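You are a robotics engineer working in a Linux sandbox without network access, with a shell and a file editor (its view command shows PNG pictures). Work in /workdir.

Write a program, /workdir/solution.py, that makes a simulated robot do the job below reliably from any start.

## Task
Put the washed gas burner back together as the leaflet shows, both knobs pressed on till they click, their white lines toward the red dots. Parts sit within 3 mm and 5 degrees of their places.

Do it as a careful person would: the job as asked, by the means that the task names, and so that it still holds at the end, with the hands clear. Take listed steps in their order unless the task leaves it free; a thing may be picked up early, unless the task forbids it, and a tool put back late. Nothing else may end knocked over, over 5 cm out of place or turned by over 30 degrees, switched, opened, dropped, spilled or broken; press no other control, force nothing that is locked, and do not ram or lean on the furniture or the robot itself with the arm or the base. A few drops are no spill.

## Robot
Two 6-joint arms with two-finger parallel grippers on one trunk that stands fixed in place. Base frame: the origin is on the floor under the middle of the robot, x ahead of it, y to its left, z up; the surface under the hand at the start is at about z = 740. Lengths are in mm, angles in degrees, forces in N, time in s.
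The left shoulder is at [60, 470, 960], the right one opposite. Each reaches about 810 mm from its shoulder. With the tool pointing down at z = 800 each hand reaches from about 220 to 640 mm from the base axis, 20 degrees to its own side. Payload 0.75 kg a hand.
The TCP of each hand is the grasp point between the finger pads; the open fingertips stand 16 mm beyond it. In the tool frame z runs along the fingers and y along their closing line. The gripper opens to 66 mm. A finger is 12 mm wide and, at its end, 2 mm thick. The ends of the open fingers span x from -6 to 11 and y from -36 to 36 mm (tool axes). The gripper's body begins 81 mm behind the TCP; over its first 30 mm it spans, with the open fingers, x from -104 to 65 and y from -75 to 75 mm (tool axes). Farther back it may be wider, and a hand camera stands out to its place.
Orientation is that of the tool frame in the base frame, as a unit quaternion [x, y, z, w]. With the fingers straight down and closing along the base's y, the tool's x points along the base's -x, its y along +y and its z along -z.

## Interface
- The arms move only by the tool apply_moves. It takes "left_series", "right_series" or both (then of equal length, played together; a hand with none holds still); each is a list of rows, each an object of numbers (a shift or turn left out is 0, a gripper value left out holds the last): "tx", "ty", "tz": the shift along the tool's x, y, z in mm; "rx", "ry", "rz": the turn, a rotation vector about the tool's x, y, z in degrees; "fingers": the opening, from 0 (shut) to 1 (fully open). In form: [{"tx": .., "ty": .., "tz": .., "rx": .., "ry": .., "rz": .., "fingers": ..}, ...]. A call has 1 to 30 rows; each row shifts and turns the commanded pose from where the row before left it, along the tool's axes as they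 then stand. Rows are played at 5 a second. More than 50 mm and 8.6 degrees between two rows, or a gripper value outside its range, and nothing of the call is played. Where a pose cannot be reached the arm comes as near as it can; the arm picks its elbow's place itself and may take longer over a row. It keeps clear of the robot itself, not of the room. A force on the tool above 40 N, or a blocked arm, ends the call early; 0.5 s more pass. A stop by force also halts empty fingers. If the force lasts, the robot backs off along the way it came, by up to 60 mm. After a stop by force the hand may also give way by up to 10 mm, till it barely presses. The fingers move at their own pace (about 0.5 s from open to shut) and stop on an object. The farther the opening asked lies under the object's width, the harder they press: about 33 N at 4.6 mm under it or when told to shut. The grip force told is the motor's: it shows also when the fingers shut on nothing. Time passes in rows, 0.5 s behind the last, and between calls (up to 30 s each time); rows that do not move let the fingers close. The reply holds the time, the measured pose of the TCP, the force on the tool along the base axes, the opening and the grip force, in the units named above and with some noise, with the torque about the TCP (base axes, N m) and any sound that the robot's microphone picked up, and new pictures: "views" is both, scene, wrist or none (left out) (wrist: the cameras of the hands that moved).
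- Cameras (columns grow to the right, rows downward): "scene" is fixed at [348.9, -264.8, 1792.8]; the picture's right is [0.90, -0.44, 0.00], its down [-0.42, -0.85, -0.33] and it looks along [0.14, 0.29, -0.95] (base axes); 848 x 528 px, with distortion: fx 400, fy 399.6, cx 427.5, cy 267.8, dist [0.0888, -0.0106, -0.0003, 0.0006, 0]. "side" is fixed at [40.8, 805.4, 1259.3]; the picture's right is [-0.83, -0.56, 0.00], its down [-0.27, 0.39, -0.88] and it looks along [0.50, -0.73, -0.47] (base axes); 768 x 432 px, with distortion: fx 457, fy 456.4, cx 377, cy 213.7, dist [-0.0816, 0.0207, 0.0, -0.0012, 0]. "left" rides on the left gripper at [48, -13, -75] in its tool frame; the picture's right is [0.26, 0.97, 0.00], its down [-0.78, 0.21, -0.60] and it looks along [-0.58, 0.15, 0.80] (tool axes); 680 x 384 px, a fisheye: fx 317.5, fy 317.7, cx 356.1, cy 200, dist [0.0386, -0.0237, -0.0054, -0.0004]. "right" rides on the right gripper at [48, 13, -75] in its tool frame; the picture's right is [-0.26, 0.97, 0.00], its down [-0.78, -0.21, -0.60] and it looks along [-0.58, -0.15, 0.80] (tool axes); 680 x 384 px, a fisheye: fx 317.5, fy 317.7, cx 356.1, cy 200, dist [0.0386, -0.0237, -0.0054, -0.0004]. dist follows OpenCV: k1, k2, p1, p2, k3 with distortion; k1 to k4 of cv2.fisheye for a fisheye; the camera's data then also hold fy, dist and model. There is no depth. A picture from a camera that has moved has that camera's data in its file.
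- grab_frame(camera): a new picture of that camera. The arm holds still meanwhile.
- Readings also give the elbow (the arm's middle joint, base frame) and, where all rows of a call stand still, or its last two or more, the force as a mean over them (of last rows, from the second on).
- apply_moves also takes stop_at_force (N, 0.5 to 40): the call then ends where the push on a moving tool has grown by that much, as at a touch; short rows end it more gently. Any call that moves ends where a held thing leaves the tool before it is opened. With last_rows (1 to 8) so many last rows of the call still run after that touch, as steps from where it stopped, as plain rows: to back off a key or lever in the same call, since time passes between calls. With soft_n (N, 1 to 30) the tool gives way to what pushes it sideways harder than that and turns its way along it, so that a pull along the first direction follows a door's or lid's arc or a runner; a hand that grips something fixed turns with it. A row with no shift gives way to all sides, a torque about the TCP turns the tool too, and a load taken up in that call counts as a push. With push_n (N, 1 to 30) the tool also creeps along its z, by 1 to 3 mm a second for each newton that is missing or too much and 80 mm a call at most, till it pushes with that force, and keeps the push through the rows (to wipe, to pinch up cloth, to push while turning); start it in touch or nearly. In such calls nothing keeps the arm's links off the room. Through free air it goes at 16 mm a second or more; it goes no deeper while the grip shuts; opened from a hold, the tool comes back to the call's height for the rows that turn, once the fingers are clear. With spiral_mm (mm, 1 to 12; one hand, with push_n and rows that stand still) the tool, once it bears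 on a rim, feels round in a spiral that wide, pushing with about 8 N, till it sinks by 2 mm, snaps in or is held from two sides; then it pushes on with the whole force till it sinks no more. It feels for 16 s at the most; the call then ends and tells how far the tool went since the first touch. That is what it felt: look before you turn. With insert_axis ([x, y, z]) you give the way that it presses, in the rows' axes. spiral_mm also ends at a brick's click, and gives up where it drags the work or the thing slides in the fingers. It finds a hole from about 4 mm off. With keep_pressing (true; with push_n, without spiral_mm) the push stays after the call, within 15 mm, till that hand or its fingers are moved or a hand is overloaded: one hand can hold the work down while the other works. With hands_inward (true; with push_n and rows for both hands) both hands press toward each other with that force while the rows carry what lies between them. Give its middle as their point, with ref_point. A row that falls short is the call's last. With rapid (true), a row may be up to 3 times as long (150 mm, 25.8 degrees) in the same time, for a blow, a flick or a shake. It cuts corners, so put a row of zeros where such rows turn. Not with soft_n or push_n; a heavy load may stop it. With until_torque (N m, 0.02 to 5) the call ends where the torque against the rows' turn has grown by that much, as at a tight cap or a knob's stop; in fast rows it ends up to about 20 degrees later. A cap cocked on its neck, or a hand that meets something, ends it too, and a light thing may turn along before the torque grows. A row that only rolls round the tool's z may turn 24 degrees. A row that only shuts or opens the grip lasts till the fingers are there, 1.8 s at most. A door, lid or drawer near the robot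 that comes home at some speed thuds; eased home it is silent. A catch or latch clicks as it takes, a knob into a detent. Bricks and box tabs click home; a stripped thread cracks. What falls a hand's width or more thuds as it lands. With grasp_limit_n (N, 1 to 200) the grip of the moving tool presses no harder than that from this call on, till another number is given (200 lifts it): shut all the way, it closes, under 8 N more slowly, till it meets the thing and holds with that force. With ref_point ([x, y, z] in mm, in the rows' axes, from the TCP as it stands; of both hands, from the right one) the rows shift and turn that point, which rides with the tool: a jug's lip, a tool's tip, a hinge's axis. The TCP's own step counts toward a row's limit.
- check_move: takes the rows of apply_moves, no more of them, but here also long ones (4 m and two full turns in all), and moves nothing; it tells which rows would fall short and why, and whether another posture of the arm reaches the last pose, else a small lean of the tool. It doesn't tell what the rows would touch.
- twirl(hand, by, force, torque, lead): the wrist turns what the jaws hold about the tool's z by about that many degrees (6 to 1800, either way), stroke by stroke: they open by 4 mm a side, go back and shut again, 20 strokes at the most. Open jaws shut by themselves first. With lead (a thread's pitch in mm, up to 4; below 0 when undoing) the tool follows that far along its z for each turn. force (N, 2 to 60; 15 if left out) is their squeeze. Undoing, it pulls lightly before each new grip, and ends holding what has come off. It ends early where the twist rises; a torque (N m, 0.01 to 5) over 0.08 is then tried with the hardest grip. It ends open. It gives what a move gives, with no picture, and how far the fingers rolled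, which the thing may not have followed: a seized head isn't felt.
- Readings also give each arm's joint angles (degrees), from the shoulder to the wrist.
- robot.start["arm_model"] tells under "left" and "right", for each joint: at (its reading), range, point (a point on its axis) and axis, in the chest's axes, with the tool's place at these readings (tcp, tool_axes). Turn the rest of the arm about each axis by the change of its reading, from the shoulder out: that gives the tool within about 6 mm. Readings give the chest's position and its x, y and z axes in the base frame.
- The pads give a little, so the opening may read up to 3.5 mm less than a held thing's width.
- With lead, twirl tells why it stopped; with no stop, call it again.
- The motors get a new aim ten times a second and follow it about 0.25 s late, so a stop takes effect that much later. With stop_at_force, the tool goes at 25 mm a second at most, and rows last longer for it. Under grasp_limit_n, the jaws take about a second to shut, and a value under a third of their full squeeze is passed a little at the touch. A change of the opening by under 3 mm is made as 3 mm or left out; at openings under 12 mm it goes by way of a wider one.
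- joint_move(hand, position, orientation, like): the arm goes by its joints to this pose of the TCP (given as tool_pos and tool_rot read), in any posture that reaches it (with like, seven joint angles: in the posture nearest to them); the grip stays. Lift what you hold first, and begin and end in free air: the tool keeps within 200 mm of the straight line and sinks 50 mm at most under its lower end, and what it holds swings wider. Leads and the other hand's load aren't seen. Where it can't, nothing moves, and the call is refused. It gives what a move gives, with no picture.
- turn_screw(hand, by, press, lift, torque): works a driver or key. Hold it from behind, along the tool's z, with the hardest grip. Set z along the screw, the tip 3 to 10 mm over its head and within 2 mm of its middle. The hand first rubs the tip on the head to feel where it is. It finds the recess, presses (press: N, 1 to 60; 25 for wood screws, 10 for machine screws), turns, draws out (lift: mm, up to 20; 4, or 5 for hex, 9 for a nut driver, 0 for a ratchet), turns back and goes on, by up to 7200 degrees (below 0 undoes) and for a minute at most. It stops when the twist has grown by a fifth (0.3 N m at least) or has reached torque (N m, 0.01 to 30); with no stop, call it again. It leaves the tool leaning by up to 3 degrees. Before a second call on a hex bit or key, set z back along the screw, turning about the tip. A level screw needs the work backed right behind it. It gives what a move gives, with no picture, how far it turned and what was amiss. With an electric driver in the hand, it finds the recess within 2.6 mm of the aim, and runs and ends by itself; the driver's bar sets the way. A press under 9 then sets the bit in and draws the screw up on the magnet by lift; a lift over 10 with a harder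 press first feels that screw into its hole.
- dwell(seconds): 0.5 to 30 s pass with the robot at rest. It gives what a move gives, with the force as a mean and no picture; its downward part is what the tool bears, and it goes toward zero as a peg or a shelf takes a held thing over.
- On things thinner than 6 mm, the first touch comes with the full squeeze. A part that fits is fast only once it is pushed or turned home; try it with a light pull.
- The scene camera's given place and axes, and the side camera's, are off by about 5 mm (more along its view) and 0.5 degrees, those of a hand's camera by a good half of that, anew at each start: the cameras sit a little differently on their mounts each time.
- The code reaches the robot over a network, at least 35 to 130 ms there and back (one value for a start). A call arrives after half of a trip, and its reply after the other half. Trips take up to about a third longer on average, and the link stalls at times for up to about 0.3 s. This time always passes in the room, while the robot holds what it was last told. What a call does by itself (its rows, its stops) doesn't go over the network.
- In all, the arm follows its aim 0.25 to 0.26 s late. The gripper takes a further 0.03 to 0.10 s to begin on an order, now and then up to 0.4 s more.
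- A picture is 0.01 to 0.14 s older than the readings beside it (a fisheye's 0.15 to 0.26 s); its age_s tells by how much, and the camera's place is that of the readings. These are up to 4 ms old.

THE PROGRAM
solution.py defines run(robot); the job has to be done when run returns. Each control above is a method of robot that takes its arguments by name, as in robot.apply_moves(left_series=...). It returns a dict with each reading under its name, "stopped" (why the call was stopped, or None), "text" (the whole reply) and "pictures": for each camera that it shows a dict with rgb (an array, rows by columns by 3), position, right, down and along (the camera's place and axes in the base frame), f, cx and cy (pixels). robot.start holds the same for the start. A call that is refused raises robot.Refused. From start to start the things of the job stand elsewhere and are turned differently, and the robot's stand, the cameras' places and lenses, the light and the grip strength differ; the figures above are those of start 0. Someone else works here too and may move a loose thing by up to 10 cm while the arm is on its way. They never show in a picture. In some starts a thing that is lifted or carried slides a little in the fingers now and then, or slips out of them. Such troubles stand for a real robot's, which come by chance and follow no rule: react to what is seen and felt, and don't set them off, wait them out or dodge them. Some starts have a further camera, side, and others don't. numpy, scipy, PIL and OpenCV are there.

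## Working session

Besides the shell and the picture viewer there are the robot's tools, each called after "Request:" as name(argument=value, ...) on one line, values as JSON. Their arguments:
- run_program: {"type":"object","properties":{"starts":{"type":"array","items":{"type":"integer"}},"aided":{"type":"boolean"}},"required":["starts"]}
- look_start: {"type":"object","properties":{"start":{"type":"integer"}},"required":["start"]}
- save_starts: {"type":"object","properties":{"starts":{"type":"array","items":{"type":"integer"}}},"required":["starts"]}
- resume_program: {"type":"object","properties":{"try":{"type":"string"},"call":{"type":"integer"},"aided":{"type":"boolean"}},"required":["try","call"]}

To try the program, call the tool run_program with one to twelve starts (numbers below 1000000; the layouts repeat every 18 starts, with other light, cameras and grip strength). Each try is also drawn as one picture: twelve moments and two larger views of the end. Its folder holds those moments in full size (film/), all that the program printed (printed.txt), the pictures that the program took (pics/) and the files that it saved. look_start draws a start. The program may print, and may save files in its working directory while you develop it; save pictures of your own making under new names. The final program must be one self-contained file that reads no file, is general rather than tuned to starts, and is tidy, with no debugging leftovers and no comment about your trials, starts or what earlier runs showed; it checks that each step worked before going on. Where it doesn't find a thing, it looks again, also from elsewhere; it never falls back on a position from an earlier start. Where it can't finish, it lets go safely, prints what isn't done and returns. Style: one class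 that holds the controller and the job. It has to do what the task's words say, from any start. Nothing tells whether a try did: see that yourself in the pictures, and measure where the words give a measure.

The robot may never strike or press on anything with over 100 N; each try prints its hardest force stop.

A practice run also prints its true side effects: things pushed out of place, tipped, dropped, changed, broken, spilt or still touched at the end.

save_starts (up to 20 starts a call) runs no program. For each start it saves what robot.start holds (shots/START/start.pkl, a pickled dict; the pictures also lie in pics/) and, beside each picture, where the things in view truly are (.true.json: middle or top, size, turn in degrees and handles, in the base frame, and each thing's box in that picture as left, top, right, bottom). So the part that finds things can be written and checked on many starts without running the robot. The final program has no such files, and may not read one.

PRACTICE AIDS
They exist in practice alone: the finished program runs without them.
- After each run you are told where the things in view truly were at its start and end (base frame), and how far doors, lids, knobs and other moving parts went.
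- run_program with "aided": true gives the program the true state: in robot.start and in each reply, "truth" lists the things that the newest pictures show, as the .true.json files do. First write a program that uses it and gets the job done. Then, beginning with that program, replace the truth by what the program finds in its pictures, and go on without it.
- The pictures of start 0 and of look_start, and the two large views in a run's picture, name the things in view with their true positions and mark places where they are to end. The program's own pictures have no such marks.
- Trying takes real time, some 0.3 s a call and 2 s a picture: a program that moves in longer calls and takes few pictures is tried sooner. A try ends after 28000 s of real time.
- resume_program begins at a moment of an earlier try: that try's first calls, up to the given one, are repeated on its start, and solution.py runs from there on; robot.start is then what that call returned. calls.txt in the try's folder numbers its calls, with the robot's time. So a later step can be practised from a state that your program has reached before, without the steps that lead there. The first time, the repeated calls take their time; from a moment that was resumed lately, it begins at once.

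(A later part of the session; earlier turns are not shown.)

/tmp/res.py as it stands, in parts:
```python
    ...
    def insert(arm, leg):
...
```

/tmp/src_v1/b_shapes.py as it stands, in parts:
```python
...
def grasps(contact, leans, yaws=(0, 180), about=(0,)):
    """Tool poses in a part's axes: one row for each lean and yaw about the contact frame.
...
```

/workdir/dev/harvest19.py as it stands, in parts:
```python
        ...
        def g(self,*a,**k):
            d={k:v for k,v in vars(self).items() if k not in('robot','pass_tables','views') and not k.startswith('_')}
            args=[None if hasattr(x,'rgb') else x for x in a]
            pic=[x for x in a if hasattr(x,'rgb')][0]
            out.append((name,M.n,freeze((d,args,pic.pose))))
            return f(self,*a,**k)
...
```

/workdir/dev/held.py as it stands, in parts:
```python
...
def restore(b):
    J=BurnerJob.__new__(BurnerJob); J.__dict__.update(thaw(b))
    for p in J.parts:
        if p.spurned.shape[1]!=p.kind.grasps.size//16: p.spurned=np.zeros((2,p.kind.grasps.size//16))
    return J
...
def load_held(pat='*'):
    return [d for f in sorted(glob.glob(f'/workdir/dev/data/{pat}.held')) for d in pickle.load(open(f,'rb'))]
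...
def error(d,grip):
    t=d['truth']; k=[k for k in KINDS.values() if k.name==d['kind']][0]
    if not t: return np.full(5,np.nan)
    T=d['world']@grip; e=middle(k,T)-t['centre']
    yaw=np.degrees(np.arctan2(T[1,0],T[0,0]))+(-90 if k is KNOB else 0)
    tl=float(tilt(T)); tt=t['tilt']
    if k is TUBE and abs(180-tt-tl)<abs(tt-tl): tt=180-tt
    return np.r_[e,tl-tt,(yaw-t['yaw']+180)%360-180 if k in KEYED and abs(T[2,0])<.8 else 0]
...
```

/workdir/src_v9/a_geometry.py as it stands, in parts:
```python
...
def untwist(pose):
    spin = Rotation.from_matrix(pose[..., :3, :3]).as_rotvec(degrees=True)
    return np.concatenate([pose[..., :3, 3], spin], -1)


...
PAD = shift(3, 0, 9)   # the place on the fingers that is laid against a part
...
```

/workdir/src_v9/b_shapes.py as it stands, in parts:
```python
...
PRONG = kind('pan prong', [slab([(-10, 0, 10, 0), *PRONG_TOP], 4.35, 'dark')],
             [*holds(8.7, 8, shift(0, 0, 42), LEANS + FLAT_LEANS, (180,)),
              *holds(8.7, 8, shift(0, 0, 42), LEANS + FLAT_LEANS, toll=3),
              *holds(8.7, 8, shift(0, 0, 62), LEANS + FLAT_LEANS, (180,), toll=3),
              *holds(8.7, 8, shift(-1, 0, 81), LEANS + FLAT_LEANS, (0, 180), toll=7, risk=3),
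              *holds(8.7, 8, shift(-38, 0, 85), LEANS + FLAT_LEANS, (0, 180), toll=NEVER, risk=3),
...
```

```bash
cd /workdir; cat dev/held.py; cat dev/collect.py; ls -la dev/data | head -50; cat dev/collect.log
```

```text
from replay import *
TRUE=dict(knob='gas knob')
def restore(b):
    J=BurnerJob.__new__(BurnerJob); J.__dict__.update(thaw(b))
    for p in J.parts:
        if p.spurned.shape[1]!=p.kind.grasps.size//16: p.spurned=np.zeros((2,p.kind.grasps.size//16))
    return J
def true_state(run,L):
    ch=pickle.load(open(rundir(run)+'/check.pkl','rb')); J=restore(list(ch.values())[-1][1])
    B,_=true_things(L[0][2]['truth'])
    if B is None: B=[true_things(r['truth'])[0] for _,_,r in L if r.get('truth') and true_things(r['truth'])[0] is not None][0]
    first,w=J.prior; first=first.copy(); w=w.copy(); first[24:27]=B[:3,3]; w[24,24]=w[25,25]=w[26,26]=10
    first[27]=heading(B); w[27,27]=10
    J.prior=first,w; J._adjust(); J._adjust()
    return J.state
def build(run):
    L=runlog(run); st=true_state(run,L); out=[]
    for d in pickle.load(open(f'/workdir/dev/data/{run}.pkl','rb')):
        if d['what']!='held': continue
        J=restore(d['state']); arm=J.arms[d['arm']]; r=L[d['n']][2]
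        cam=forward(arm.name,arm.joints+st[arm.joint_slots])@arm.mount@twist(st[arm.camera_slots])
        est=cam@np.linalg.inv(J._mount(arm))@d['after']; m=middle(arm.held.kind,est)
        T=[t for t in r['truth'] if t['name']==TRUE.get(d['kind'],d['kind'])]
        t=min(T,key=lambda t:np.linalg.norm(np.array(t['centre'])-m)) if T else None
        if t and np.linalg.norm(np.array(t['centre'])-m)>25: t=None
        out.append(dict(d,run=run,shot=r['pictures'][arm.name],truth=t,world=cam@np.linalg.inv(J._mount(arm))))
    pickle.dump(out,open(f'/workdir/dev/data/{run}.held','wb'))
def load_held(pat='*'):
    return [d for f in sorted(glob.glob(f'/workdir/dev/data/{pat}.held')) for d in pickle.load(open(f,'rb'))]
def setup(d):
    J=restore(d['state']); arm=J.arms[d['arm']]
    shot=thawpics(dict(pictures=dict(a=d['shot'])))['pictures']['a']
    pic=develop(shot,d['pic_pose']); mask_fingers(pic,J._mount(arm),arm.opening); pic.arm,pic.joints=arm,arm.joints
    return J,arm,pic
def error(d,grip):
    t=d['truth']; k=[k for k in KINDS.values() if k.name==d['kind']][0]
    if not t: return np.full(5,np.nan)
    T=d['world']@grip; e=middle(k,T)-t['centre']
    yaw=np.degrees(np.arctan2(T[1,0],T[0,0]))+(-90 if k is KNOB else 0)
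    tl=float(tilt(T)); tt=t['tilt']
    if k is TUBE and abs(180-tt-tl)<abs(tt-tl): tt=180-tt
    return np.r_[e,tl-tt,(yaw-t['yaw']+180)%360-180 if k in KEYED and abs(T[2,0])<.8 else 0]
if __name__=='__main__':
    for f in sorted(glob.glob('/workdir/dev/data/*.pkl')):
        if not os.path.exists(f[:-3]+'held'): build(os.path.basename(f)[:-4]); print(f)
"""collect.py RUN : replays a run and stores the job's state before each held measurement / plan / placed measurement"""
from replay import *
import io
def freeze(d):
    class P(pickle.Pickler):
        def persistent_id(s, o):
            for n, k in KINDS.items():
                if o is k: return n
    f = io.BytesIO(); P(f).dump(d); return f.getvalue()
def state(J):
    d={k:v for k,v in vars(J).items() if k!='robot'}; d['pass_tables']={}; d['views']=[]
    return freeze(d)
run=sys.argv[1]; OUT=[]
with_drops(run)
oh=BurnerJob._measure_held
def mh(self,arm,picture):
    s=state(self); oh(self,arm,picture)
    OUT.append(dict(what='held',n=self.robot.n,state=s,arm=arm.index,kind=arm.held.kind.name,pic_pose=picture.pose,after=arm.held.grip.copy(),cov=arm.held.cov))
BurnerJob._measure_held=mh
ol=BurnerJob._locate
def loc(self,part):
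    fell=part.dropped
    s=state(self) if fell else None; n0=self.robot.n
    try: ol(self,part)
    finally:
        if fell: OUT.append(dict(what='fell',n0=n0,n=self.robot.n,before=s,state=state(self),kind=part.kind.name,index=[p is part for p in self.parts].index(True)))
BurnerJob._locate=loc
checks=pickle.load(open(rundir(run)+'/check.pkl','rb'))
names=['prepared']+list(range(12)); tables={}
for a,b in zip(names,names[1:]+[12]):
    if a not in checks: break
    J,M=job(run,a,stop=checks[b][0] if b in checks else None,verbose=False); J.pass_tables=tables
    try: J._fit_part(*STEPS[J.done])
    except (Done,Setback) as e: print(run,a,'ended',repr(e),M.n,flush=True)
os.makedirs('/workdir/dev/data',exist_ok=True)
pickle.dump(OUT,open(f'/workdir/dev/data/{run}.pkl','wb')); print(run,len(OUT))
total 342704
drwxr-xr-x 2 agent agent     4096 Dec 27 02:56 .
drwxr-xr-x 3 agent agent     4096 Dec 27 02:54 ..
-rw-r--r-- 1 agent agent 30799278 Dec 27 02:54 021_start180.held
-rw-r--r-- 1 agent agent 10062299 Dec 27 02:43 021_start180.pkl
-rw-r--r-- 1 agent agent 23374842 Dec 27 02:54 021_start182.held
-rw-r--r-- 1 agent agent  8153756 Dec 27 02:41 021_start182.pkl
-rw-r--r-- 1 agent agent 28586302 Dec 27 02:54 021_start183.held
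-rw-r--r-- 1 agent agent  8536980 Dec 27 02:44 021_start183.pkl
-rw-r--r-- 1 agent agent 49143686 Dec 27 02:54 021_start184.held
-rw-r--r-- 1 agent agent 14426343 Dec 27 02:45 021_start184.pkl
-rw-r--r-- 1 agent agent 50904352 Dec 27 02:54 021_start185.held
-rw-r--r-- 1 agent agent 14774188 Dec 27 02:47 021_start185.pkl
-rw-r--r-- 1 agent agent 30830439 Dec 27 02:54 021_start187.held
-rw-r--r-- 1 agent agent  9317420 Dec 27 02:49 021_start187.pkl
-rw-r--r-- 1 agent agent 26667285 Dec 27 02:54 021_start189.held
-rw-r--r-- 1 agent agent  7876776 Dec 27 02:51 021_start189.pkl
-rw-r--r-- 1 agent agent 22160180 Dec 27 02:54 021_start192.held
-rw-r--r-- 1 agent agent  6586685 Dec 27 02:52 021_start192.pkl
-rw-r--r-- 1 agent agent  8668141 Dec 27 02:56 021_start197.pkl
021_start182 9 ended DeadEnd('no grasp takes the pan prong to its place') 682
021_start182 57
021_start180 9 ended DeadEnd('no grasp takes the pan prong to its place') 897
021_start180 70
021_start183 63
021_start184 108
021_start185 108
021_start187 65
021_start189 57
021_start192 8 ended DeadEnd('no grasp takes the pan prong to its place') 658
021_start192 9 ended DeadEnd('no grasp takes the pan prong to its place') 668
021_start192 47
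021_start197 62
```

```bash
cd /workdir; cat dev/replay.py; cat dev/harness.py; cat dev/tail.py
```

```text
from lib import *
import lib
def rlog(name):
    L=runlog(name)
    return L
def thawpics(r):
    r=dict(r); r['pictures']={c:{k:(cv2.imdecode(v,cv2.IMREAD_UNCHANGED) if k=='rgb' and v.ndim<3 else v) for k,v in p.items()} for c,p in (r.get('pictures') or {}).items()}
    return r
class Done(Exception): pass
class Mock:
    class Refused(Exception): pass
    def __init__(s,L,n=0,stop=None):
        s.L=L; s.n=n; s.start=thawpics(L[0][2]); s.stop=stop or len(L)-1; s.sent=[]
    def __getattr__(s,name):
        def call(**kw):
            if s.n>=s.stop: raise Done('end of log')
            s.n+=1; n,k,r=s.L[s.n]
            if n!=name: raise Done(f'diverged at {s.n}: {name} vs {n}')
            if 'refused' in r: raise s.Refused(r['refused'])
            return thawpics(r)
        return call
KINDS = dict(BOWL=BOWL, TUBE=TUBE, HEAD=HEAD, RING=RING, CROWN=CROWN, CAP=CAP, PRONG=PRONG, KNOB=KNOB)
def thaw(b):
    import io
    class U(pickle.Unpickler):
        def persistent_load(s, n): return KINDS[n]
    return U(io.BytesIO(b)).load()
def rundir(name): return f'/workdir/runs/{name}' if os.path.isdir(f'/workdir/runs/{name}') else sorted(glob.glob(f'/workdir/runs/{name}*'))[-1]
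def job(name,check=None,stop=None,verbose=True):
    L=runlog(name); M=Mock(L,stop=stop)
    lib.say=(lambda *a: print(M.n,*[('%.2f'%x if isinstance(x,float) else x) for x in a])) if verbose else (lambda *a:None)
    lib.checkpoint=lambda *a:None
    if check is None: return BurnerJob(M),M
    n,b=pickle.load(open(rundir(name)+'/check.pkl','rb'))[check]
    J=BurnerJob.__new__(BurnerJob); J.__dict__.update(thaw(b)); J.robot=M; M.n=n
    return J,M
def commands(L):
    """True commanded joints after each call, from the rows."""
    cmd={h:None for h in SHOULDERS}; out=[]
    rd=lambda r,h: np.array(r[h+'_joint angles'])[[0,1,3,4,5,6]]*JOINT_SIGNS[h]
    for h in cmd: cmd[h]=forward(h,rd(L[0][2],h))
    for i,(n,k,r) in enumerate(L):
        if 'refused' in r: continue
        if n=='joint_move':
            T=shift(k['position']); T[:3,:3]=Rotation.from_quat(k['orientation']).as_matrix(); cmd[k['hand']]=T
            out.append((i,k['hand'],backward(k['hand'],T)[None],rd(r,k['hand']),r))
        if n=='apply_moves':
            for h in cmd:
                if h+'_series' in k:
                    Q=[backward(h,cmd[h])]
                    for row in k[h+'_series']:
                        cmd[h]=cmd[h]@twist([row.get(a,0) for a in ROW]); Q.append(backward(h,cmd[h]))
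                    out.append((i,h,np.array(Q),rd(r,h),r))
    return out
FITS=[]
_fit=lib.fit
def spy(M):
    def f(picture,shape,expected,cov,start=None,others=(),reaches=(5,3,2,1.5),**k):
        r=_fit(picture,shape,expected,cov,start,others,reaches,**k); FITS.append((M.n,picture,shape,expected,r)); return r
    lib.fit=f
def sheet(calls,z=1,crop=None,cols=2,name='f',gamma=0.7,expected=True):
    ims=[]
    for n in calls:
        F=[f for f in FITS if f[0]==n]
        if not F: continue
        im=show(F[0][1],[f[4] for f in F],z,gamma)
        if expected:
            for f in F: overlay(im,f[1],f[2],f[3],z,(255,255,0))
        if crop: im=im[crop[1]*z:crop[3]*z,crop[0]*z:crop[2]*z].copy()
        cv2.putText(im,str(n),(4,14),0,0.5,(255,255,255),1); ims.append(im)
    save(name,tile(ims,cols))
def resumed(name,stop=None,verbose=True):
    """Job as it stood at the start of a resumed try."""
    import re,base64,zlib
    src=open(rundir(name)+'/solution.py').read(); L=runlog(name)
    m=re.search(r"b64decode\(b'([^']*)'",src)
    if not m:
        J,M=job(name,stop=stop,verbose=verbose); spy(M); return J,M
    n=int(re.search(r'robot.n = (\d+)',src).group(1)); L=[L[0]]*n+L
    M=Mock(L,n,stop)
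    lib.say=(lambda *a: print(M.n,*[('%.2f'%x if isinstance(x,float) else x) for x in a])) if verbose else (lambda *a:None)
    lib.checkpoint=lambda *a:None
    J=BurnerJob.__new__(BurnerJob); J.__dict__.update(thaw(zlib.decompress(base64.b64decode(m.group(1))))); J.robot=M; spy(M)
    return J,M
def play(f,*a):
    try: f(*a)
    except (Done,Setback) as e: print('ended:',repr(e))
def replay_body(run,stop=None):
    import re
    J,M=resumed(run,stop)
    src=open(rundir(run)+'/solution.py').read()
    body=src[src.index('job.robot = robot; robot.n'):].split('\n',1)[1]
    import textwrap
    g=dict(vars(lib)); g.update(job=J,robot=M,say=lib.say,checkpoint=lambda *a:None)
    play(exec,textwrap.dedent(body),g)
    return J,M
def fromcheck(run,check,stop,verbose=False):
    J,M=job(run,check,stop=stop,verbose=verbose); spy(M)
    play(J._assemble)
    return J,M
HELD=[]
def spy_held():
    orig=BurnerJob._measure_held
    def f(self,arm,picture):
        before=self._tool(arm)@arm.held.grip
        orig(self,arm,picture); HELD.append((self.robot.n,picture,arm.held.kind,before,arm.held.pose.copy(),self._tool(arm),self.base,arm.held.grasp,self._screens(arm.held)))
    BurnerJob._measure_held=f
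def heldsheet(calls,z=2,crop=(200,0,540,330),cols=2):
    ims=[]
    for n in calls:
        h=[h for h in HELD if h[0]==n][0]
        im=show(h[1],[],z); overlay(im,h[1],h[2].shape,h[3],z,(255,255,0)); overlay(im,h[1],h[2].shape,h[4],z,(0,255,0)); overlay(im,h[1],BASE,h[6],z,(255,0,0))
        if crop: im=im[crop[1]*z:crop[3]*z,crop[0]*z:crop[2]*z].copy()
        cv2.putText(im,str(n),(4,14),0,0.5,(255,255,255),1); ims.append(im)
    save('f',tile(ims,cols))
def with_drops(run):
    """Makes _pick repeat the harness's deliberate drops of that run."""
    import re
    marks={int(l.split()[0]) for l in open(rundir(run)+'/notes.txt') if 'TESTDROP' in l}
    orig=getattr(BurnerJob,'_pick0',BurnerJob._pick); BurnerJob._pick0=orig
    def f(self,part,move):
        orig(self,part,move); arm=move.arm
        if arm.held and self.robot.n+1 in marks:
            self._play(arm,[],None,1); arm.command=arm.joints+lags(arm.name,arm.joints)[0]
            arm.held,part.dropped,part.known=None,True,False
            self._play(arm,[],part.hold.width+16,rest=3); part.pose=self._grounded(part.kind,part.pose)
            raise Setback('test drop')
    BurnerJob._pick=f
_fromcheck=fromcheck
def fromcheck(run,check,stop,verbose=False):
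    with_drops(run); return _fromcheck(run,check,stop,verbose)
LIMIT = 2800
TRUE = dict(knob='gas knob')
class Test(BurnerJob):
    P = {'drip bowl': 0.05, 'mixer tube': 0.3, 'burner head': 0.15, 'flame ring': 0.15, 'burner crown': 0.1, 'burner cap': 0.1, 'pan prong': 0.45, 'knob': 0.25}
    FLIP = True
    def _truth(self, part):
        T = [t for t in (PROXY.truth or []) if t['name'] == TRUE.get(part.kind.name, part.kind.name)]
        m = middle(part.kind, part.pose)
        if T:
            t = min(T, key=lambda t: np.linalg.norm(np.array(t['centre']) - m))
            say('TRUTH', t['centre'], 'tilt', t['tilt'], 'yaw', t['yaw'], 'est', m, float(tilt(part.pose)), part.pose[:3, 2])
    def _locate(self, part):
        fell = part.dropped
        super()._locate(part)
        if fell or part.touched: self._truth(part)
    def _pick(self, part, move):
        super()._pick(part, move)
        if getattr(part, 'tested', False) or not move.arm.held: return
        part.tested = True
        if RNG.random() < self.P[part.kind.name]:
            arm = move.arm; tool = self._tool(arm)
            for _ in range(200):
                big = {TUBE.name: 35, CAP.name: 60, KNOB.name: 50, CROWN.name: 50}.get(part.kind.name, 12)
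                goal = shift(*RNG.normal(0, 15, 2), RNG.uniform(10, 85)) @ tool @ twist([0, 0, 0, *RNG.uniform(-big, big, 2) * (0.7, 1), 0])
                if strain(self._joints(arm, goal)) < 4 and min(clearance(goal[None], self._obstacles(part), 0, 66)[0], self._headroom(goal[None], 66)[0]) > 15: break
            else: goal = shift(0, 0, 40) @ tool
            self._move(arm, goal)
            say('TESTDROP', part.kind.name, middle(part.kind, part.pose), float(tilt(part.pose)))
            arm.held, part.dropped, part.known = None, True, False
            self._play(arm, [], part.hold.width + 16, rest=3)
            part.pose = self._grounded(part.kind, part.pose)
            raise Setback('test drop')
    def _assemble(self):
        ok = True
        for kind, seat in STEPS[self.done:]:
            try:
                if ok or kind in KEYED: self._fit_part(kind, seat)
            except Setback as e:
                say('FAILED', kind.name, e); print('FAILED', kind.name, e); ok = ok and kind in (TUBE, PRONG, KNOB)
                self._clear_away()
                bad = [p for p in self.parts if p.kind is kind and p.seat is None and p.touched]
                if bad: bad[0].seat = seat
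            self.done += 1
            checkpoint(self, self.done - 1)
        if ok: super()._assemble()
RNG = None
def main(robot):
    global RNG
    RNG = np.random.default_rng(int(abs(robot.start['left_tool_pos'][0] * 977 + robot.start['right_tool_pos'][1] * 131)))
    Test(robot).run()
import pickle, time, traceback, os
np.set_printoptions(precision=2, suppress=True, linewidth=200)
NOTES = open('notes.txt', 'w', buffering=1) if os.path.basename(os.getcwd()) != 'workdir' else None
LIMIT = 2100
class Log:
    def __init__(s): s.f = open('log.pks', 'wb')
    def append(s, x): pickle.dump(x, s.f); s.f.flush()
class Proxy:
    def __init__(s, robot):
        s._t = None; s._r = robot; s.start = robot.start; s.Refused = robot.Refused; s.log = Log(); s.n = 0; s.clock = 0
        s._keep('start', None, robot.start)
    def _keep(s, name, kw, r):
        r = dict(r)
        r['pictures'] = {c: {k: (cv2.imencode('.png', v)[1] if k == 'rgb' else v) for k, v in p.items()} for c, p in (r.get('pictures') or {}).items()}
        s.log.append((name, kw, r)); s.clock = r.get('clock', s.clock); s.truth = r.get("truth") if r["pictures"] else getattr(s, "_t", None); s._t = s.truth
    def __getattr__(s, name):
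        def call(**kw):
            s.n += 1
            if s.clock > LIMIT: raise TimeoutError('dev limit')
            try:
                r = getattr(s._r, name)(**kw)
            except s.Refused as e:
                s.log.append((name, kw, {'refused': str(e)})); say('REFUSED', name, e); raise
            s._keep(name, kw, r)
            ex = [l for l in r['text'].split('\n') if l and not l.split(':')[0].startswith(('left_', 'right_', 'left joints allow', 'right joints allow', 'chest', 'clock', 'truth', 'taken', 'stops so far'))]
            if ex: say('   !!', ex)
            return r
        return call
PROXY = None
def say(*a):
    NOTES.write('%4d %5.0f ' % (PROXY.n, PROXY.clock) + ' '.join(('%.2f' % x if isinstance(x, float) else str(x)) for x in a) + '\n')
def checkpoint(job, name):
    d = {k: v for k, v in vars(job).items() if k != 'robot'}; d['pass_tables'] = {}
    CHECK[name] = (PROXY.n, freeze(d)); say('checkpoint', name)
CHECK = {}
KINDS = dict(BOWL=BOWL, TUBE=TUBE, HEAD=HEAD, RING=RING, CROWN=CROWN, CAP=CAP, PRONG=PRONG, KNOB=KNOB)
def freeze(d):
    import io
    class P(pickle.Pickler):
        def persistent_id(s, o):
            for n, k in KINDS.items():
                if o is k: return n
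    f = io.BytesIO(); P(f).dump(d); return f.getvalue()
def thaw(b):
    import io
    class U(pickle.Unpickler):
        def persistent_load(s, n): return KINDS[n]
    return U(io.BytesIO(b)).load()
plain_run = run
main = plain_run
def run(robot):
    global PROXY
    PROXY = Proxy(robot)
    try:
        main(PROXY)
    except Exception:
        say(traceback.format_exc()); print(traceback.format_exc()[-700:])
    finally:
        pickle.dump(CHECK, open('check.pkl', 'wb')); say('cpu', time.process_time())
```

```bash
cd /workdir/dev; SRC=src_v9 python held.py; cat > /tmp/h1.py <<'E'
import sys; sys.path.insert(0,'/workdir/dev')
from held import *
D=[d for d in load_held('021*') if d['kind']=='pan prong']
print(len(D))
last=None
for d in D:
    J=restore(d['state']); arm=J.arms[d['arm']]; p=arm.held
    G=PRONG.grasps.reshape(-1,4,4)[p.grasp]
    # pose of the part in the pad frame vs nominal
    nom=np.linalg.inv(G@PAD)
    dev=lambda g: untwist(np.linalg.inv(PAD)@g@np.linalg.inv(nom))
    e=error(d,d['after'])
    print(d['run'][-3:],d['n'],arm.name[0],p.grasp,'w%.0f'%p.hold.width,'op %.1f'%arm.opening,'dev',np.round(dev(d['after']),1),'err',np.round(e,1))
E
python /tmp/h1.py > /tmp/h1.out; wc -l /tmp/h1.out; head -150 /tmp/h1.out
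```

```text
/workdir/dev/data/021_start197.pkl
277 /tmp/h1.out
276
180 581 r 154 w20 op 19.8 dev [-0.4 -0.2  0.1 -0.2 -1.2 -0.1] err [ 0.9 -3.3 -0.4  0.1 -2.5]
180 621 r 154 w20 op 19.8 dev [-0.5 -0.2  0.5  0.2 -0.8 -0.4] err [ 1.8 -4.2  0.1 -0.4 -2.9]
180 684 r 154 w20 op 19.6 dev [-0.8 -0.3 -0.7  0.   1.8 -0.5] err [ 1.5 -4.4 -0.6 -0.5 -1.4]
180 686 r 154 w20 op 19.6 dev [-1.7 -0.6 -1.4 -1.1  5.7  0. ] err [ 2.3 -2.8  1.8  3.3 -1.1]
180 700 r 154 w20 op 19.6 dev [-2.  -0.9 -1.  -1.   6.1 -0. ] err [ 2.  -2.7  1.6 -1.9 -1. ]
180 740 r 7 w9 op 8.5 dev [-1.5  0.   0.9  0.4 -0.2 -0.8] err [-2.4 -5.1 -0.8 -0.5  0.1]
180 766 r 297 w20 op 19.6 dev [-0.5 -0.   0.2 -0.3  1.6  0.5] err [-3.1 -4.1 -2.2  0.2  0.5]
180 769 r 297 w20 op 19.6 dev [-0.4 -0.   0.1 -0.5  1.9  0.7] err [ 0.3 -3.9  1.  -0.3 -3.1]
180 794 l 154 w20 op 19.6 dev [-0.9 -0.1 -0.8 -0.4 -0.3  0.1] err [ 1.  -0.2  2.8 -0.3 -2.3]
180 796 l 154 w20 op 19.6 dev [-0.9 -0.  -0.9 -0.5 -0.1  0. ] err [ 1.8 -2.1  0.7  0.6 -1.8]
180 810 l 154 w20 op 19.6 dev [-0.9  0.  -0.9 -0.5  0.1  0.1] err [ 0.7 -2.8  0.7  0.2 -1.8]
180 836 r 299 w20 op 19.6 dev [-0.5  0.1 -0.2 -1.  -0.4  1.9] err [-0.8 -4.8 -2.3  0.1 -0.4]
180 839 r 299 w20 op 19.6 dev [-0.5  0.  -0.1 -1.1 -0.4  2.1] err [ 0.3 -0.   2.8  0.  -1.4]
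180 865 l 169 w20 op 19.3 dev [ 1.8  0.2 -1.8  0.   1.3  0. ] err [ 1.5  2.  -0.2  0.5 -0.8]
180 868 l 169 w20 op 19.3 dev [ 1.8  0.1 -2.4  0.1  1.9  0. ] err [ 2.2 -4.1 -0.3  0.5 -1. ]
180 883 l 169 w20 op 19.3 dev [ 2.   0.1 -2.6  0.2  2.1  0.1] err [ 1.6 -3.6  0.3  0.2 -0.9]
182 393 r 168 w20 op 19.3 dev [ 1.  -0.2 -1.1  0.5  0.1 -0.1] err [-0.2 -1.7  2.  -0.8 -1.3]
182 397 r 168 w20 op 19.3 dev [ 1.2 -0.3 -1.1  0.8  0.2  0. ] err [ 0.1 -1.5  2.5 -0.8 -1.1]
182 411 r 168 w20 op 19.3 dev [ 1.2 -0.3 -0.7  0.8  0.4 -0.1] err [ 0.6 -1.7  2.3 -0.3 -0.8]
182 454 r 5 w9 op 8.4 dev [-0.2  0.1 -0.8  0.2 -1.3 -0.1] err [-0.8 -3.1  0.5 -1.4 -0.3]
182 497 r 168 w20 op 19.3 dev [ 0.2 -0.6 -1.3  0.7  0.1 -0.1] err [-0.6 -1.1  2.4 -1.3 -0.9]
182 538 r 168 w20 op 19.3 dev [ 0.7 -0.3 -1.3  0.7 -0.  -0.3] err [-1.  -2.3  2.  -1.1 -1.3]
182 541 r 168 w20 op 19.3 dev [ 0.  -0.3 -0.7  0.5  1.   0.3] err [ 0.5 -1.4  4.9 -0.2 -0.8]
182 556 r 168 w20 op 19.3 dev [ 0.2 -0.3 -0.1  0.5  1.5  0.3] err [ 0.5 -0.8  4.5  0.2 -0.7]
182 578 r 91 w9 op 8.7 dev [-0.8  0.1 -1.7  0.3  0.  -0.3] err [-1.8 -0.6  1.4 -0.1  0. ]
182 581 r 91 w9 op 8.7 dev [-0.8  0.1 -1.7  0.3 -0.1 -0.3] err [-1.6 -1.5  1.2 -0.1  0.6]
182 603 l 159 w20 op 19.3 dev [ 1.6 -0.1 -0.6 -0.4  0.1 -0.6] err [-1.7  0.7  1.8  0.5  0.7]
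182 606 l 159 w20 op 19.3 dev [ 1.7 -0.1 -0.7 -0.3  0.  -0.6] err [ 0.   0.4 -1.1  0.  -0.2]
182 627 r 143 w9 op 8.4 dev [ 0.2 -0.1  2.   0.5 -0.2 -0.1] err [-0.7 -0.2  4.  -0.4  0.7]
182 629 r 143 w9 op 8.4 dev [ 0.2 -0.1  2.2  0.6 -0.5  0. ] err [ 2.  -0.5 -0.6  0.5  0.2]
182 653 l 170 w20 op 19.3 dev [ 0.9  0.   0.4  0.1  0.3 -0.2] err [ 2.3 -0.3  1.9  0.6  0.4]
182 656 l 170 w20 op 19.3 dev [ 6.3 -0.1  5.3  0.3  1.3 -0.1] err [ 0.7 -2.   0.8  1.3 -1.3]
182 668 l 170 w20 op 19.3 dev [ 6.6 -0.1  5.3  0.4  2.6 -0.1] err [ 0.5 -1.8 -0.5 -0.4 -0. ]
183 398 r 168 w20 op 19.5 dev [-6.8 -0.1 -0.7  0.2  3.5 -0.4] err [-1.6  4.6 -3.9  1.5 -0.6]
183 401 r 168 w20 op 19.5 dev [-6.5 -0.2 -0.5  0.2  4.1 -0.5] err [-0.2  5.5  0.9 -3.6  0.4]
183 424 l 142 w9 op 8.5 dev [ 0.5  0.2  0.5 -0.5 -0.2 -0.5] err [ 2.7  2.2  1.1 -0.1  0.5]
183 426 l 142 w9 op 8.5 dev [ 0.7  0.2  0.3 -0.3 -0.9 -0.2] err [ 2.7  1.9  2.1 -1.2  0. ]
183 451 r 154 w20 op 19.5 dev [ 1.5 -0.1 -0.2  0.  -0.1 -0.3] err [ 3.4  1.3 -1.6 -0.2  0. ]
183 453 r 154 w20 op 19.5 dev [ 1.2 -0.1 -0.  -0.2  0.2 -0.4] err [ 3.5  6.1 -0.1  0.9 -0.5]
183 469 r 154 w20 op 19.5 dev [ 1.4 -0.1 -0.2 -0.4  0.7 -0.4] err [ 3.7  5.   0.5 -1.8 -0.5]
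183 510 r 5 w9 op 8.5 dev [-0.6  0.1 -0.3  0.4 -1.  -0. ] err [ 3.6  4.4  0.9 -1.1  0.1]
183 555 r 5 w9 op 8.5 dev [ 0.6 -0.2 -1.   0.4 -1.2 -0.4] err [ 5.   6.1  2.8 -2.7  0.4]
183 616 r 5 w9 op 8.5 dev [ 0.6  0.2  0.3  1.  -0.9  0.2] err [ 3.8  4.2  1.6 -1.   0.5]
183 618 r 5 w9 op 8.5 dev [ 0.6  0.1 -0.1  1.5 -2.   0.2] err [ 2.   2.9  2.3 -1.  -0.1]
183 633 r 5 w9 op 8.5 dev [ 0.6  0.2 -0.2  1.5 -2.4  0.1] err [ 2.5  2.1  2.3 -1.3 -0.1]
183 656 r 219 w20 op 19.5 dev [ 0.3  0.2 -0.7 -0.  -0.5 -0. ] err [3.9 6.  0.4 0.2 0.6]
183 659 r 219 w20 op 19.5 dev [ 0.2  0.2 -0.6 -0.1 -0.4 -0.1] err [ 2.7  2.4 -2.   0.2  0.9]
183 681 l 106 w9 op 8.6 dev [-0.6  0.6 -1.4  0.4 -0.1  0.5] err [ 3.7  1.4  4.8  0.1 -1.2]
183 683 l 106 w9 op 8.6 dev [-0.6  0.6 -1.4  0.5 -0.   0.7] err [ 2.7  4.1 -1.6  0.9  0. ]
183 706 r 142 w9 op 8.5 dev [-0.8  0.3 -0.9  0.3 -0.8  0. ] err [ 1.1  2.3 -0.6  0.3  0. ]
183 708 r 142 w9 op 8.5 dev [-0.7  0.2 -1.   0.4 -0.7 -0.1] err [ 2.3  3.2 -0.7  0.9  0. ]
183 737 l 153 w20 op 19.5 dev [-0.4 -0.2 -0.4 -0.1 -0.9  0. ] err [ 0.8  6.   3.  -0.4  2.5]
183 741 l 153 w20 op 19.5 dev [-0.  -0.1  0.2 -0.1 -0.2 -0.2] err [ 2.   3.4  2.6 -0.3  2.2]
183 755 l 153 w20 op 19.5 dev [ 0.5  0.1  0.8  0.1 -0.7 -0.9] err [ 2.5  3.4  2.2 -2.4  1.8]
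183 795 r 285 w20 op 19.5 dev [-2.4 -0.5  1.  -4.4  0.6  0.9] err [ 5.8  5.1 -2.   0.7  0. ]
183 799 r 285 w20 op 19.5 dev [-2.4 -0.6  1.1 -4.6  0.5  0.9] err [ 3.1  3.7 -3.5 -0.4  2.4]
183 822 l 147 w9 op 8.5 dev [-1.2  0.3 -1.   0.1  0.3  0. ] err [ 2.2  1.2  2.  -0.4  0.8]
183 825 l 147 w9 op 8.5 dev [-1.3  0.3 -1.   0.   0.2 -0. ] err [4.8 1.4 1.  0.4 0. ]
183 851 r 169 w20 op 19.5 dev [ 0.1 -0.1  0.3 -0.2 -0.4  0. ] err [3.1 2.1 0.6 0.4 0. ]
183 853 r 169 w20 op 19.5 dev [ 0.1 -0.   0.3 -0.3 -0.2  0. ] err [2.6 2.8 0.5 0.8 0.3]
183 868 r 169 w20 op 19.5 dev [ 0.2 -0.   0.2 -0.3 -0.1  0. ] err [ 2.8  3.8  0.6 -0.8  0.4]
184 452 r 154 w20 op 19.5 dev [ 0.3 -0.3 -0.6 -0.  -0.4 -0.2] err [ 0.9 -4.  -0.6  0.6 -2. ]
184 454 r 154 w20 op 19.5 dev [ 0.1 -0.6 -0.8 -0.4  0.9  0.2] err [ 3.2 -3.  -0.   0.6 -1.5]
184 469 r 154 w20 op 19.5 dev [-0.5 -0.6 -0.6 -0.6  2.1  0.4] err [ 3.3 -2.2 -0.3  1.  -1.2]
184 508 r 7 w9 op 8.6 dev [ 0.2  0.1  1.2  0.4 -0.3 -0.3] err [-2.  -5.1 -1.1 -0.5 -0.7]
184 510 r 7 w9 op 8.6 dev [ 0.4  0.2  1.1  0.3  0.2 -0.4] err [ 0.6 -3.1  0.6 -0.6 -0.5]
184 526 r 7 w9 op 8.6 dev [ 0.3  0.2  1.   0.2  0.2 -0.4] err [ 0.6 -2.1  0.7 -0.8  0.3]
184 562 r 47 w9 op 8.6 dev [-0.3  0.2  0.7  0.1 -0.5 -0. ] err [-2.2 -5.4 -0.2 -1.1 -0.4]
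184 564 r 47 w9 op 8.6 dev [ 0.1  0.3  1.2  0.4 -1.2  0.1] err [ 1.9 -3.7  0.3  2.4 -0.6]
184 588 l 117 w9 op 8.6 dev [-3.3  0.6 -2.2  0.6  1.   0.1] err [ 1.4 -0.8  3.5  3.3 -0.6]
184 591 l 117 w9 op 8.6 dev [-2.9  0.8 -2.1  0.8  0.2  0.2] err [ 2.7  1.  -2.5  2.2 -4.1]
184 614 r 143 w9 op 8.6 dev [ 0.3  0.1  1.4 -0.4 -1.3 -0.4] err [ 2.7 -2.9  0.2  0.5 -0.1]
184 616 r 143 w9 op 8.6 dev [ 0.1  0.2  1.4 -0.4 -1.4 -0.3] err [ 0.8 -1.4  0.3 -0.6 -0.8]
184 645 l 153 w20 op 19.1 dev [ 1.4 -0.7  0.6 -0.2 -0.5 -0.5] err [-1.3  0.2  8.8 -1.3  0.1]
184 648 l 153 w20 op 19.1 dev [ 1.4 -0.1  0.2 -0.  -0.4 -0.4] err [-2.   0.5  0.1 -2.2  1.2]
184 657 l 153 w20 op 19.1 dev [ 1.4  0.3  0.3 -0.2 -0.5 -0.3] err [-2.6  0.3 -0.3 -1.4  0.9]
184 666 l 153 w20 op 19.1 dev [ 1.4  0.4  0.4 -0.3 -0.5 -0.4] err [-1.7 -0.  -0.1 -1.4  1. ]
184 677 l 153 w20 op 19.1 dev [ 1.2  0.5  0.7 -0.3 -0.6 -0.5] err [-1.6  0.  -1.1 -1.7  0.8]
184 688 l 153 w20 op 19.1 dev [ 1.2  0.5  0.9 -0.4 -0.7 -0.5] err [-1.9  0.  -0.6 -0.4  1.5]
184 699 l 153 w20 op 19.1 dev [ 1.1  0.6  1.2 -0.4 -0.7 -0.5] err [-1.7 -0.3 -1.4 -1.8  1.3]
184 709 l 153 w20 op 19.1 dev [ 0.9  0.6  1.5 -0.3 -0.9 -0.5] err [-1.6  0.1 -1.6 -1.4  1. ]
184 722 l 153 w20 op 19.1 dev [ 1.   0.6  1.4 -0.4 -0.8 -0.6] err [-1.6 -0.5 -1.5 -0.8  1.4]
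184 734 l 153 w20 op 19.1 dev [ 0.9  0.6  1.5 -0.4 -0.9 -0.6] err [-2.2 -0.6 -1.5 -0.3  0.5]
184 743 l 153 w20 op 19.1 dev [ 0.9  0.6  1.5 -0.3 -0.9 -0.6] err [-2.1  0.2 -1.9 -1.6  1.3]
184 754 l 153 w20 op 19.1 dev [ 1.   0.7  1.3 -0.4 -0.8 -0.6] err [-2.1 -0.1 -0.7 -1.7  1.2]
184 766 l 153 w20 op 19.1 dev [ 1.2  0.6  1.6 -0.3 -1.4 -0.9] err [-1.5  0.  -2.2 -1.4  1. ]
184 778 l 153 w20 op 19.1 dev [ 1.1  0.6  1.8 -0.2 -1.5 -0.9] err [-1.9 -0.  -1.9 -1.5  1.1]
184 790 l 153 w20 op 19.1 dev [ 1.1  0.6  1.9 -0.2 -1.5 -0.9] err [-1.9 -0.2 -1.4 -1.6  0.9]
184 801 l 153 w20 op 19.1 dev [ 1.1  0.6  2.  -0.2 -1.5 -0.9] err [-1.5 -0.  -1.5 -1.6  1.3]
184 813 l 153 w20 op 19.1 dev [ 1.   0.6  2.3 -0.1 -1.7 -1. ] err [-2.  -0.5 -1.9 -0.3  0.8]
184 824 l 153 w20 op 19.1 dev [ 1.5  0.7  2.4  0.  -2.1 -1.3] err [-1.2 -0.7 -2.4 -2.7  1.2]
184 835 l 153 w20 op 19.1 dev [ 1.6  0.7  2.4  0.1 -2.  -1.3] err [-1.2 -0.9 -2.5 -1.7  1.3]
184 847 l 153 w20 op 19.1 dev [ 1.6  0.7  2.5  0.1 -2.  -1.3] err [-0.9 -1.  -2.3 -1.6  1.7]
184 858 l 153 w20 op 19.1 dev [ 1.7  0.7  2.4  0.1 -1.9 -1.3] err [-1.3 -1.1 -2.1 -2.8  1.3]
184 875 l 153 w20 op 19.1 dev [ 5.2  0.8  0.8  0.2 -0.9 -3.3] err [ 0.1 -3.2  2.5 -3.3  1.5]
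184 878 l 153 w20 op 19.1 dev [ 7.8  0.7  2.8 -0.6  2.7 -2. ] err [ 1.6 -4.3  2.5 -0.5 -0.4]
184 892 l 153 w20 op 19.1 dev [ 8.3  0.7  3.5 -0.3  1.9 -2.5] err [ 2.6 -5.4  2.2 -1.6 -0.3]
184 928 r 61 w9 op 8.6 dev [ 0.2  0.2 -0.8  0.3  0.1  0.1] err [-0.5 -5.1  0.  -0.7 -0.3]
184 932 r 61 w9 op 8.6 dev [ 0.6  0.2 -0.4  0.3 -0.   0.4] err [ 2.3 -3.6  1.4  0.  -1.3]
184 953 l 174 w20 op 19.5 dev [-1.7  0.8  0.  -1.9 -0.1  1.5] err [ 0.6 -2.5  4.   0.9 -2.7]
184 955 l 174 w20 op 19.5 dev [-2.1 -0.2 -2.1 -2.7 -1.8  2. ] err [ 2.7 -4.1 -0.3 -0.3 -3.9]
184 965 l 174 w20 op 19.5 dev [-2.  -0.4 -2.7 -2.8 -1.9  2.1] err [ 3.3 -4.1 -0.4 -3.2 -4.3]
184 975 l 174 w20 op 19.5 dev [-2.  -0.5 -3.  -2.8 -2.   2.1] err [ 3.3 -3.3 -0.6 -2.6 -4. ]
184 986 l 174 w20 op 19.5 dev [-1.9 -0.5 -3.2 -2.9 -1.9  2.1] err [ 3.8 -3.7 -0.6 -2.8 -4.2]
184 998 l 174 w20 op 19.5 dev [-1.9 -0.6 -3.4 -3.  -2.   2.1] err [ 3.9 -3.4  0.  -1.6 -4.2]
184 1011 l 174 w20 op 19.5 dev [-2.  -0.6 -3.6 -3.2 -2.1  1.9] err [ 3.8 -3.2  0.  -2.5 -3.9]
184 1023 l 174 w20 op 19.5 dev [-1.9 -0.6 -3.7 -3.3 -2.1  1.9] err [ 3.6 -3.6  0.3 -3.1 -4.3]
184 1034 l 174 w20 op 19.5 dev [-1.9 -0.6 -3.7 -3.3 -2.1  1.9] err [ 3.7 -3.2  0.  -0.7 -4.8]
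184 1045 l 174 w20 op 19.5 dev [-1.9 -0.6 -3.8 -3.4 -2.   1.9] err [ 4.  -3.1 -0.3 -2.9 -4.1]
184 1058 l 174 w20 op 19.5 dev [-1.9 -0.6 -3.8 -3.4 -2.   1.8] err [ 4.3 -3.   0.  -2.8 -4. ]
184 1071 l 174 w20 op 19.5 dev [-1.9 -0.6 -3.8 -3.5 -2.   1.8] err [ 3.4 -3.3  0.3 -2.8 -4.2]
184 1082 l 174 w20 op 19.5 dev [-1.9 -0.6 -3.8 -3.5 -2.   1.8] err [ 3.2 -3.1 -0.5 -2.6 -4.1]
184 1093 l 174 w20 op 19.5 dev [-1.9 -0.6 -3.8 -3.6 -1.9  1.8] err [ 3.4 -3.5 -0.3 -2.6 -4.9]
184 1105 l 174 w20 op 19.5 dev [-1.9 -0.6 -3.7 -3.7 -1.9  1.9] err [ 4.2 -3.4  0.6 -2.8 -4.3]
184 1116 l 174 w20 op 19.5 dev [-1.9 -0.6 -3.7 -3.7 -1.9  1.9] err [ 3.1 -3.2 -0.4 -2.7 -4.7]
184 1128 l 174 w20 op 19.5 dev [-1.8 -0.6 -3.7 -3.8 -1.8  1.9] err [ 4.1 -2.8 -0.  -3.4 -4.9]
184 1139 l 174 w20 op 19.5 dev [-1.8 -0.6 -3.8 -3.8 -1.7  1.9] err [ 3.5 -3.   0.2 -2.6 -4.8]
184 1151 l 174 w20 op 19.5 dev [-1.8 -0.7 -3.8 -3.9 -1.8  1.9] err [ 3.7 -3.5 -0.1 -2.6 -4.9]
184 1162 l 174 w20 op 19.5 dev [-1.8 -0.6 -3.8 -3.9 -1.7  1.9] err [ 3.5 -3.2 -0.1 -0.8 -4.7]
184 1174 l 174 w20 op 19.5 dev [-1.8 -0.7 -3.8 -3.9 -1.6  1.9] err [ 3.4 -3.6  0.2 -2.3 -4.6]
184 1188 l 174 w20 op 19.5 dev [-1.8 -0.6 -3.7 -3.8 -1.6  1.8] err [ 2.3  0.1 -0.1  2.1 -3. ]
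184 1211 r 147 w9 op 8.6 dev [-2.5 -0.5 -3.3  0.5 -7.4  1.1] err [  7.   -0.    7.6  -5.2 -10.3]
184 1213 r 147 w9 op 8.6 dev [-2.6 -0.2 -2.8 -0.  -0.6  0.4] err [ 2.8  0.1  0.3 -0.7  0. ]
184 1248 l 4 w9 op 8.6 dev [ 4.5 -0.7  0.9 -0.5 -1.2 -0.7] err [ 1.5  3.2  4.1 -1.8  0. ]
184 1251 l 4 w9 op 8.6 dev [ 4.6 -0.8  0.7 -0.4 -1.  -0.4] err [ 1.8 -1.3  4.  -1.6  0.2]
184 1259 l 4 w9 op 8.6 dev [ 4.6 -0.8  0.4 -0.4 -0.8 -0.3] err [ 0.9 -1.   2.9 -1.1  0.1]
184 1268 l 4 w9 op 8.6 dev [ 4.7 -0.8  0.5 -0.6 -1.1 -0.4] err [ 1.4 -1.5  3.5 -0.6  0.3]
184 1281 l 4 w9 op 8.6 dev [ 4.8 -0.8  0.5 -0.8 -0.7 -0.3] err [ 2.  -1.2  3.7 -2.7 -0.6]
185 497 r 168 w20 op 19.3 dev [ 0.  -0.  -1.5  0.5 -0.1 -0.5] err [-4.7 -0.3  1.1 -0.1 -1.9]
185 501 r 168 w20 op 19.3 dev [ 0.7 -0.7 -2.2  1.5  0.6  0.1] err [-5.2 -0.4  1.6  0.2 -1.8]
185 515 r 168 w20 op 19.3 dev [ 0.7 -0.7 -1.4  1.5  0.7 -0. ] err [-5.4 -0.   0.9 -1.5 -0.8]
185 558 r 5 w9 op 8.4 dev [-0.3  0.2  0.2  0.4 -1.1 -0.1] err [-6.9 -1.8  1.3 -1.2 -0.9]
185 606 r 5 w9 op 8.4 dev [ 1.7  0.3 10.   0.2 -0.3 -2.1] err [ -7.7  -2.2 -11.   -0.7   1.3]
185 651 r 6 w9 op 8.4 dev [-1.1  0.2 -0.3  0.5 -0.8  0.2] err [-6.1 -1.4  0.4 -1.1 -0.7]
185 687 r 8 w9 op 8.4 dev [-0.3 -0.   1.9 -0.2  0.5 -0.3] err [-6.2 -0.3 -1.1  0.8  0. ]
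185 690 r 8 w9 op 8.4 dev [-0.  -0.8  1.5  2.3  3.1  3.6] err [-1.7 -0.7 -1.7  3.1 -4.7]
185 700 r 8 w9 op 8.4 dev [ 0.1 -0.7  1.6  2.6  2.7  4. ] err [-1.8 -1.1 -1.7 -2.2 -5.1]
185 711 r 8 w9 op 8.4 dev [ 0.3 -0.6  1.5  2.8  2.5  3.8] err [-1.9 -1.6 -0.7 -1.3 -5. ]
185 722 r 8 w9 op 8.4 dev [ 0.5 -0.6  1.4  2.8  2.4  3.9] err [-3.  -1.7 -1.2 -1.8 -5. ]
185 734 r 8 w9 op 8.4 dev [ 0.6 -0.5  1.3  2.9  2.3  3.9] err [-2.4 -2.1 -1.3 -1.1 -5.7]
185 745 r 8 w9 op 8.4 dev [ 0.7 -0.5  1.2  2.9  2.2  3.9] err [-3.  -1.9 -1.1 -1.3 -5.6]
185 756 r 8 w9 op 8.4 dev [ 0.9 -0.5  1.1  2.9  2.4  3.9] err [-3.2 -1.6 -0.7 -1.  -4.9]
185 767 r 8 w9 op 8.4 dev [ 1.  -0.4  1.   2.9  2.2  3.9] err [-2.3 -2.  -0.7 -1.1 -5.6]
185 779 r 8 w9 op 8.4 dev [ 1.  -0.4  1.   2.9  2.2  3.9] err [-2.4 -1.8 -1.5 -1.5 -5.3]
185 790 r 8 w9 op 8.4 dev [ 1.1 -0.4  0.9  2.9  2.3  3.9] err [-3.4 -1.8 -0.7 -1.2 -5. ]
185 802 r 8 w9 op 8.4 dev [ 1.2 -0.4  0.9  2.9  2.4  3.9] err [-3.1 -2.  -1.3 -0.9 -5.8]
185 812 r 8 w9 op 8.4 dev [ 1.2 -0.3  0.8  3.   2.7  3.8] err [-2.8 -2.3 -1.   0.5 -5.3]
185 821 r 8 w9 op 8.4 dev [ 1.3 -0.3  0.7  3.   3.   3.8] err [-3.2 -1.8 -0.5 -0.6 -5.1]
185 832 r 8 w9 op 8.4 dev [ 1.4 -0.3  0.7  3.   3.5  3.9] err [-3.  -2.2 -1.  -1.4 -5.8]
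```

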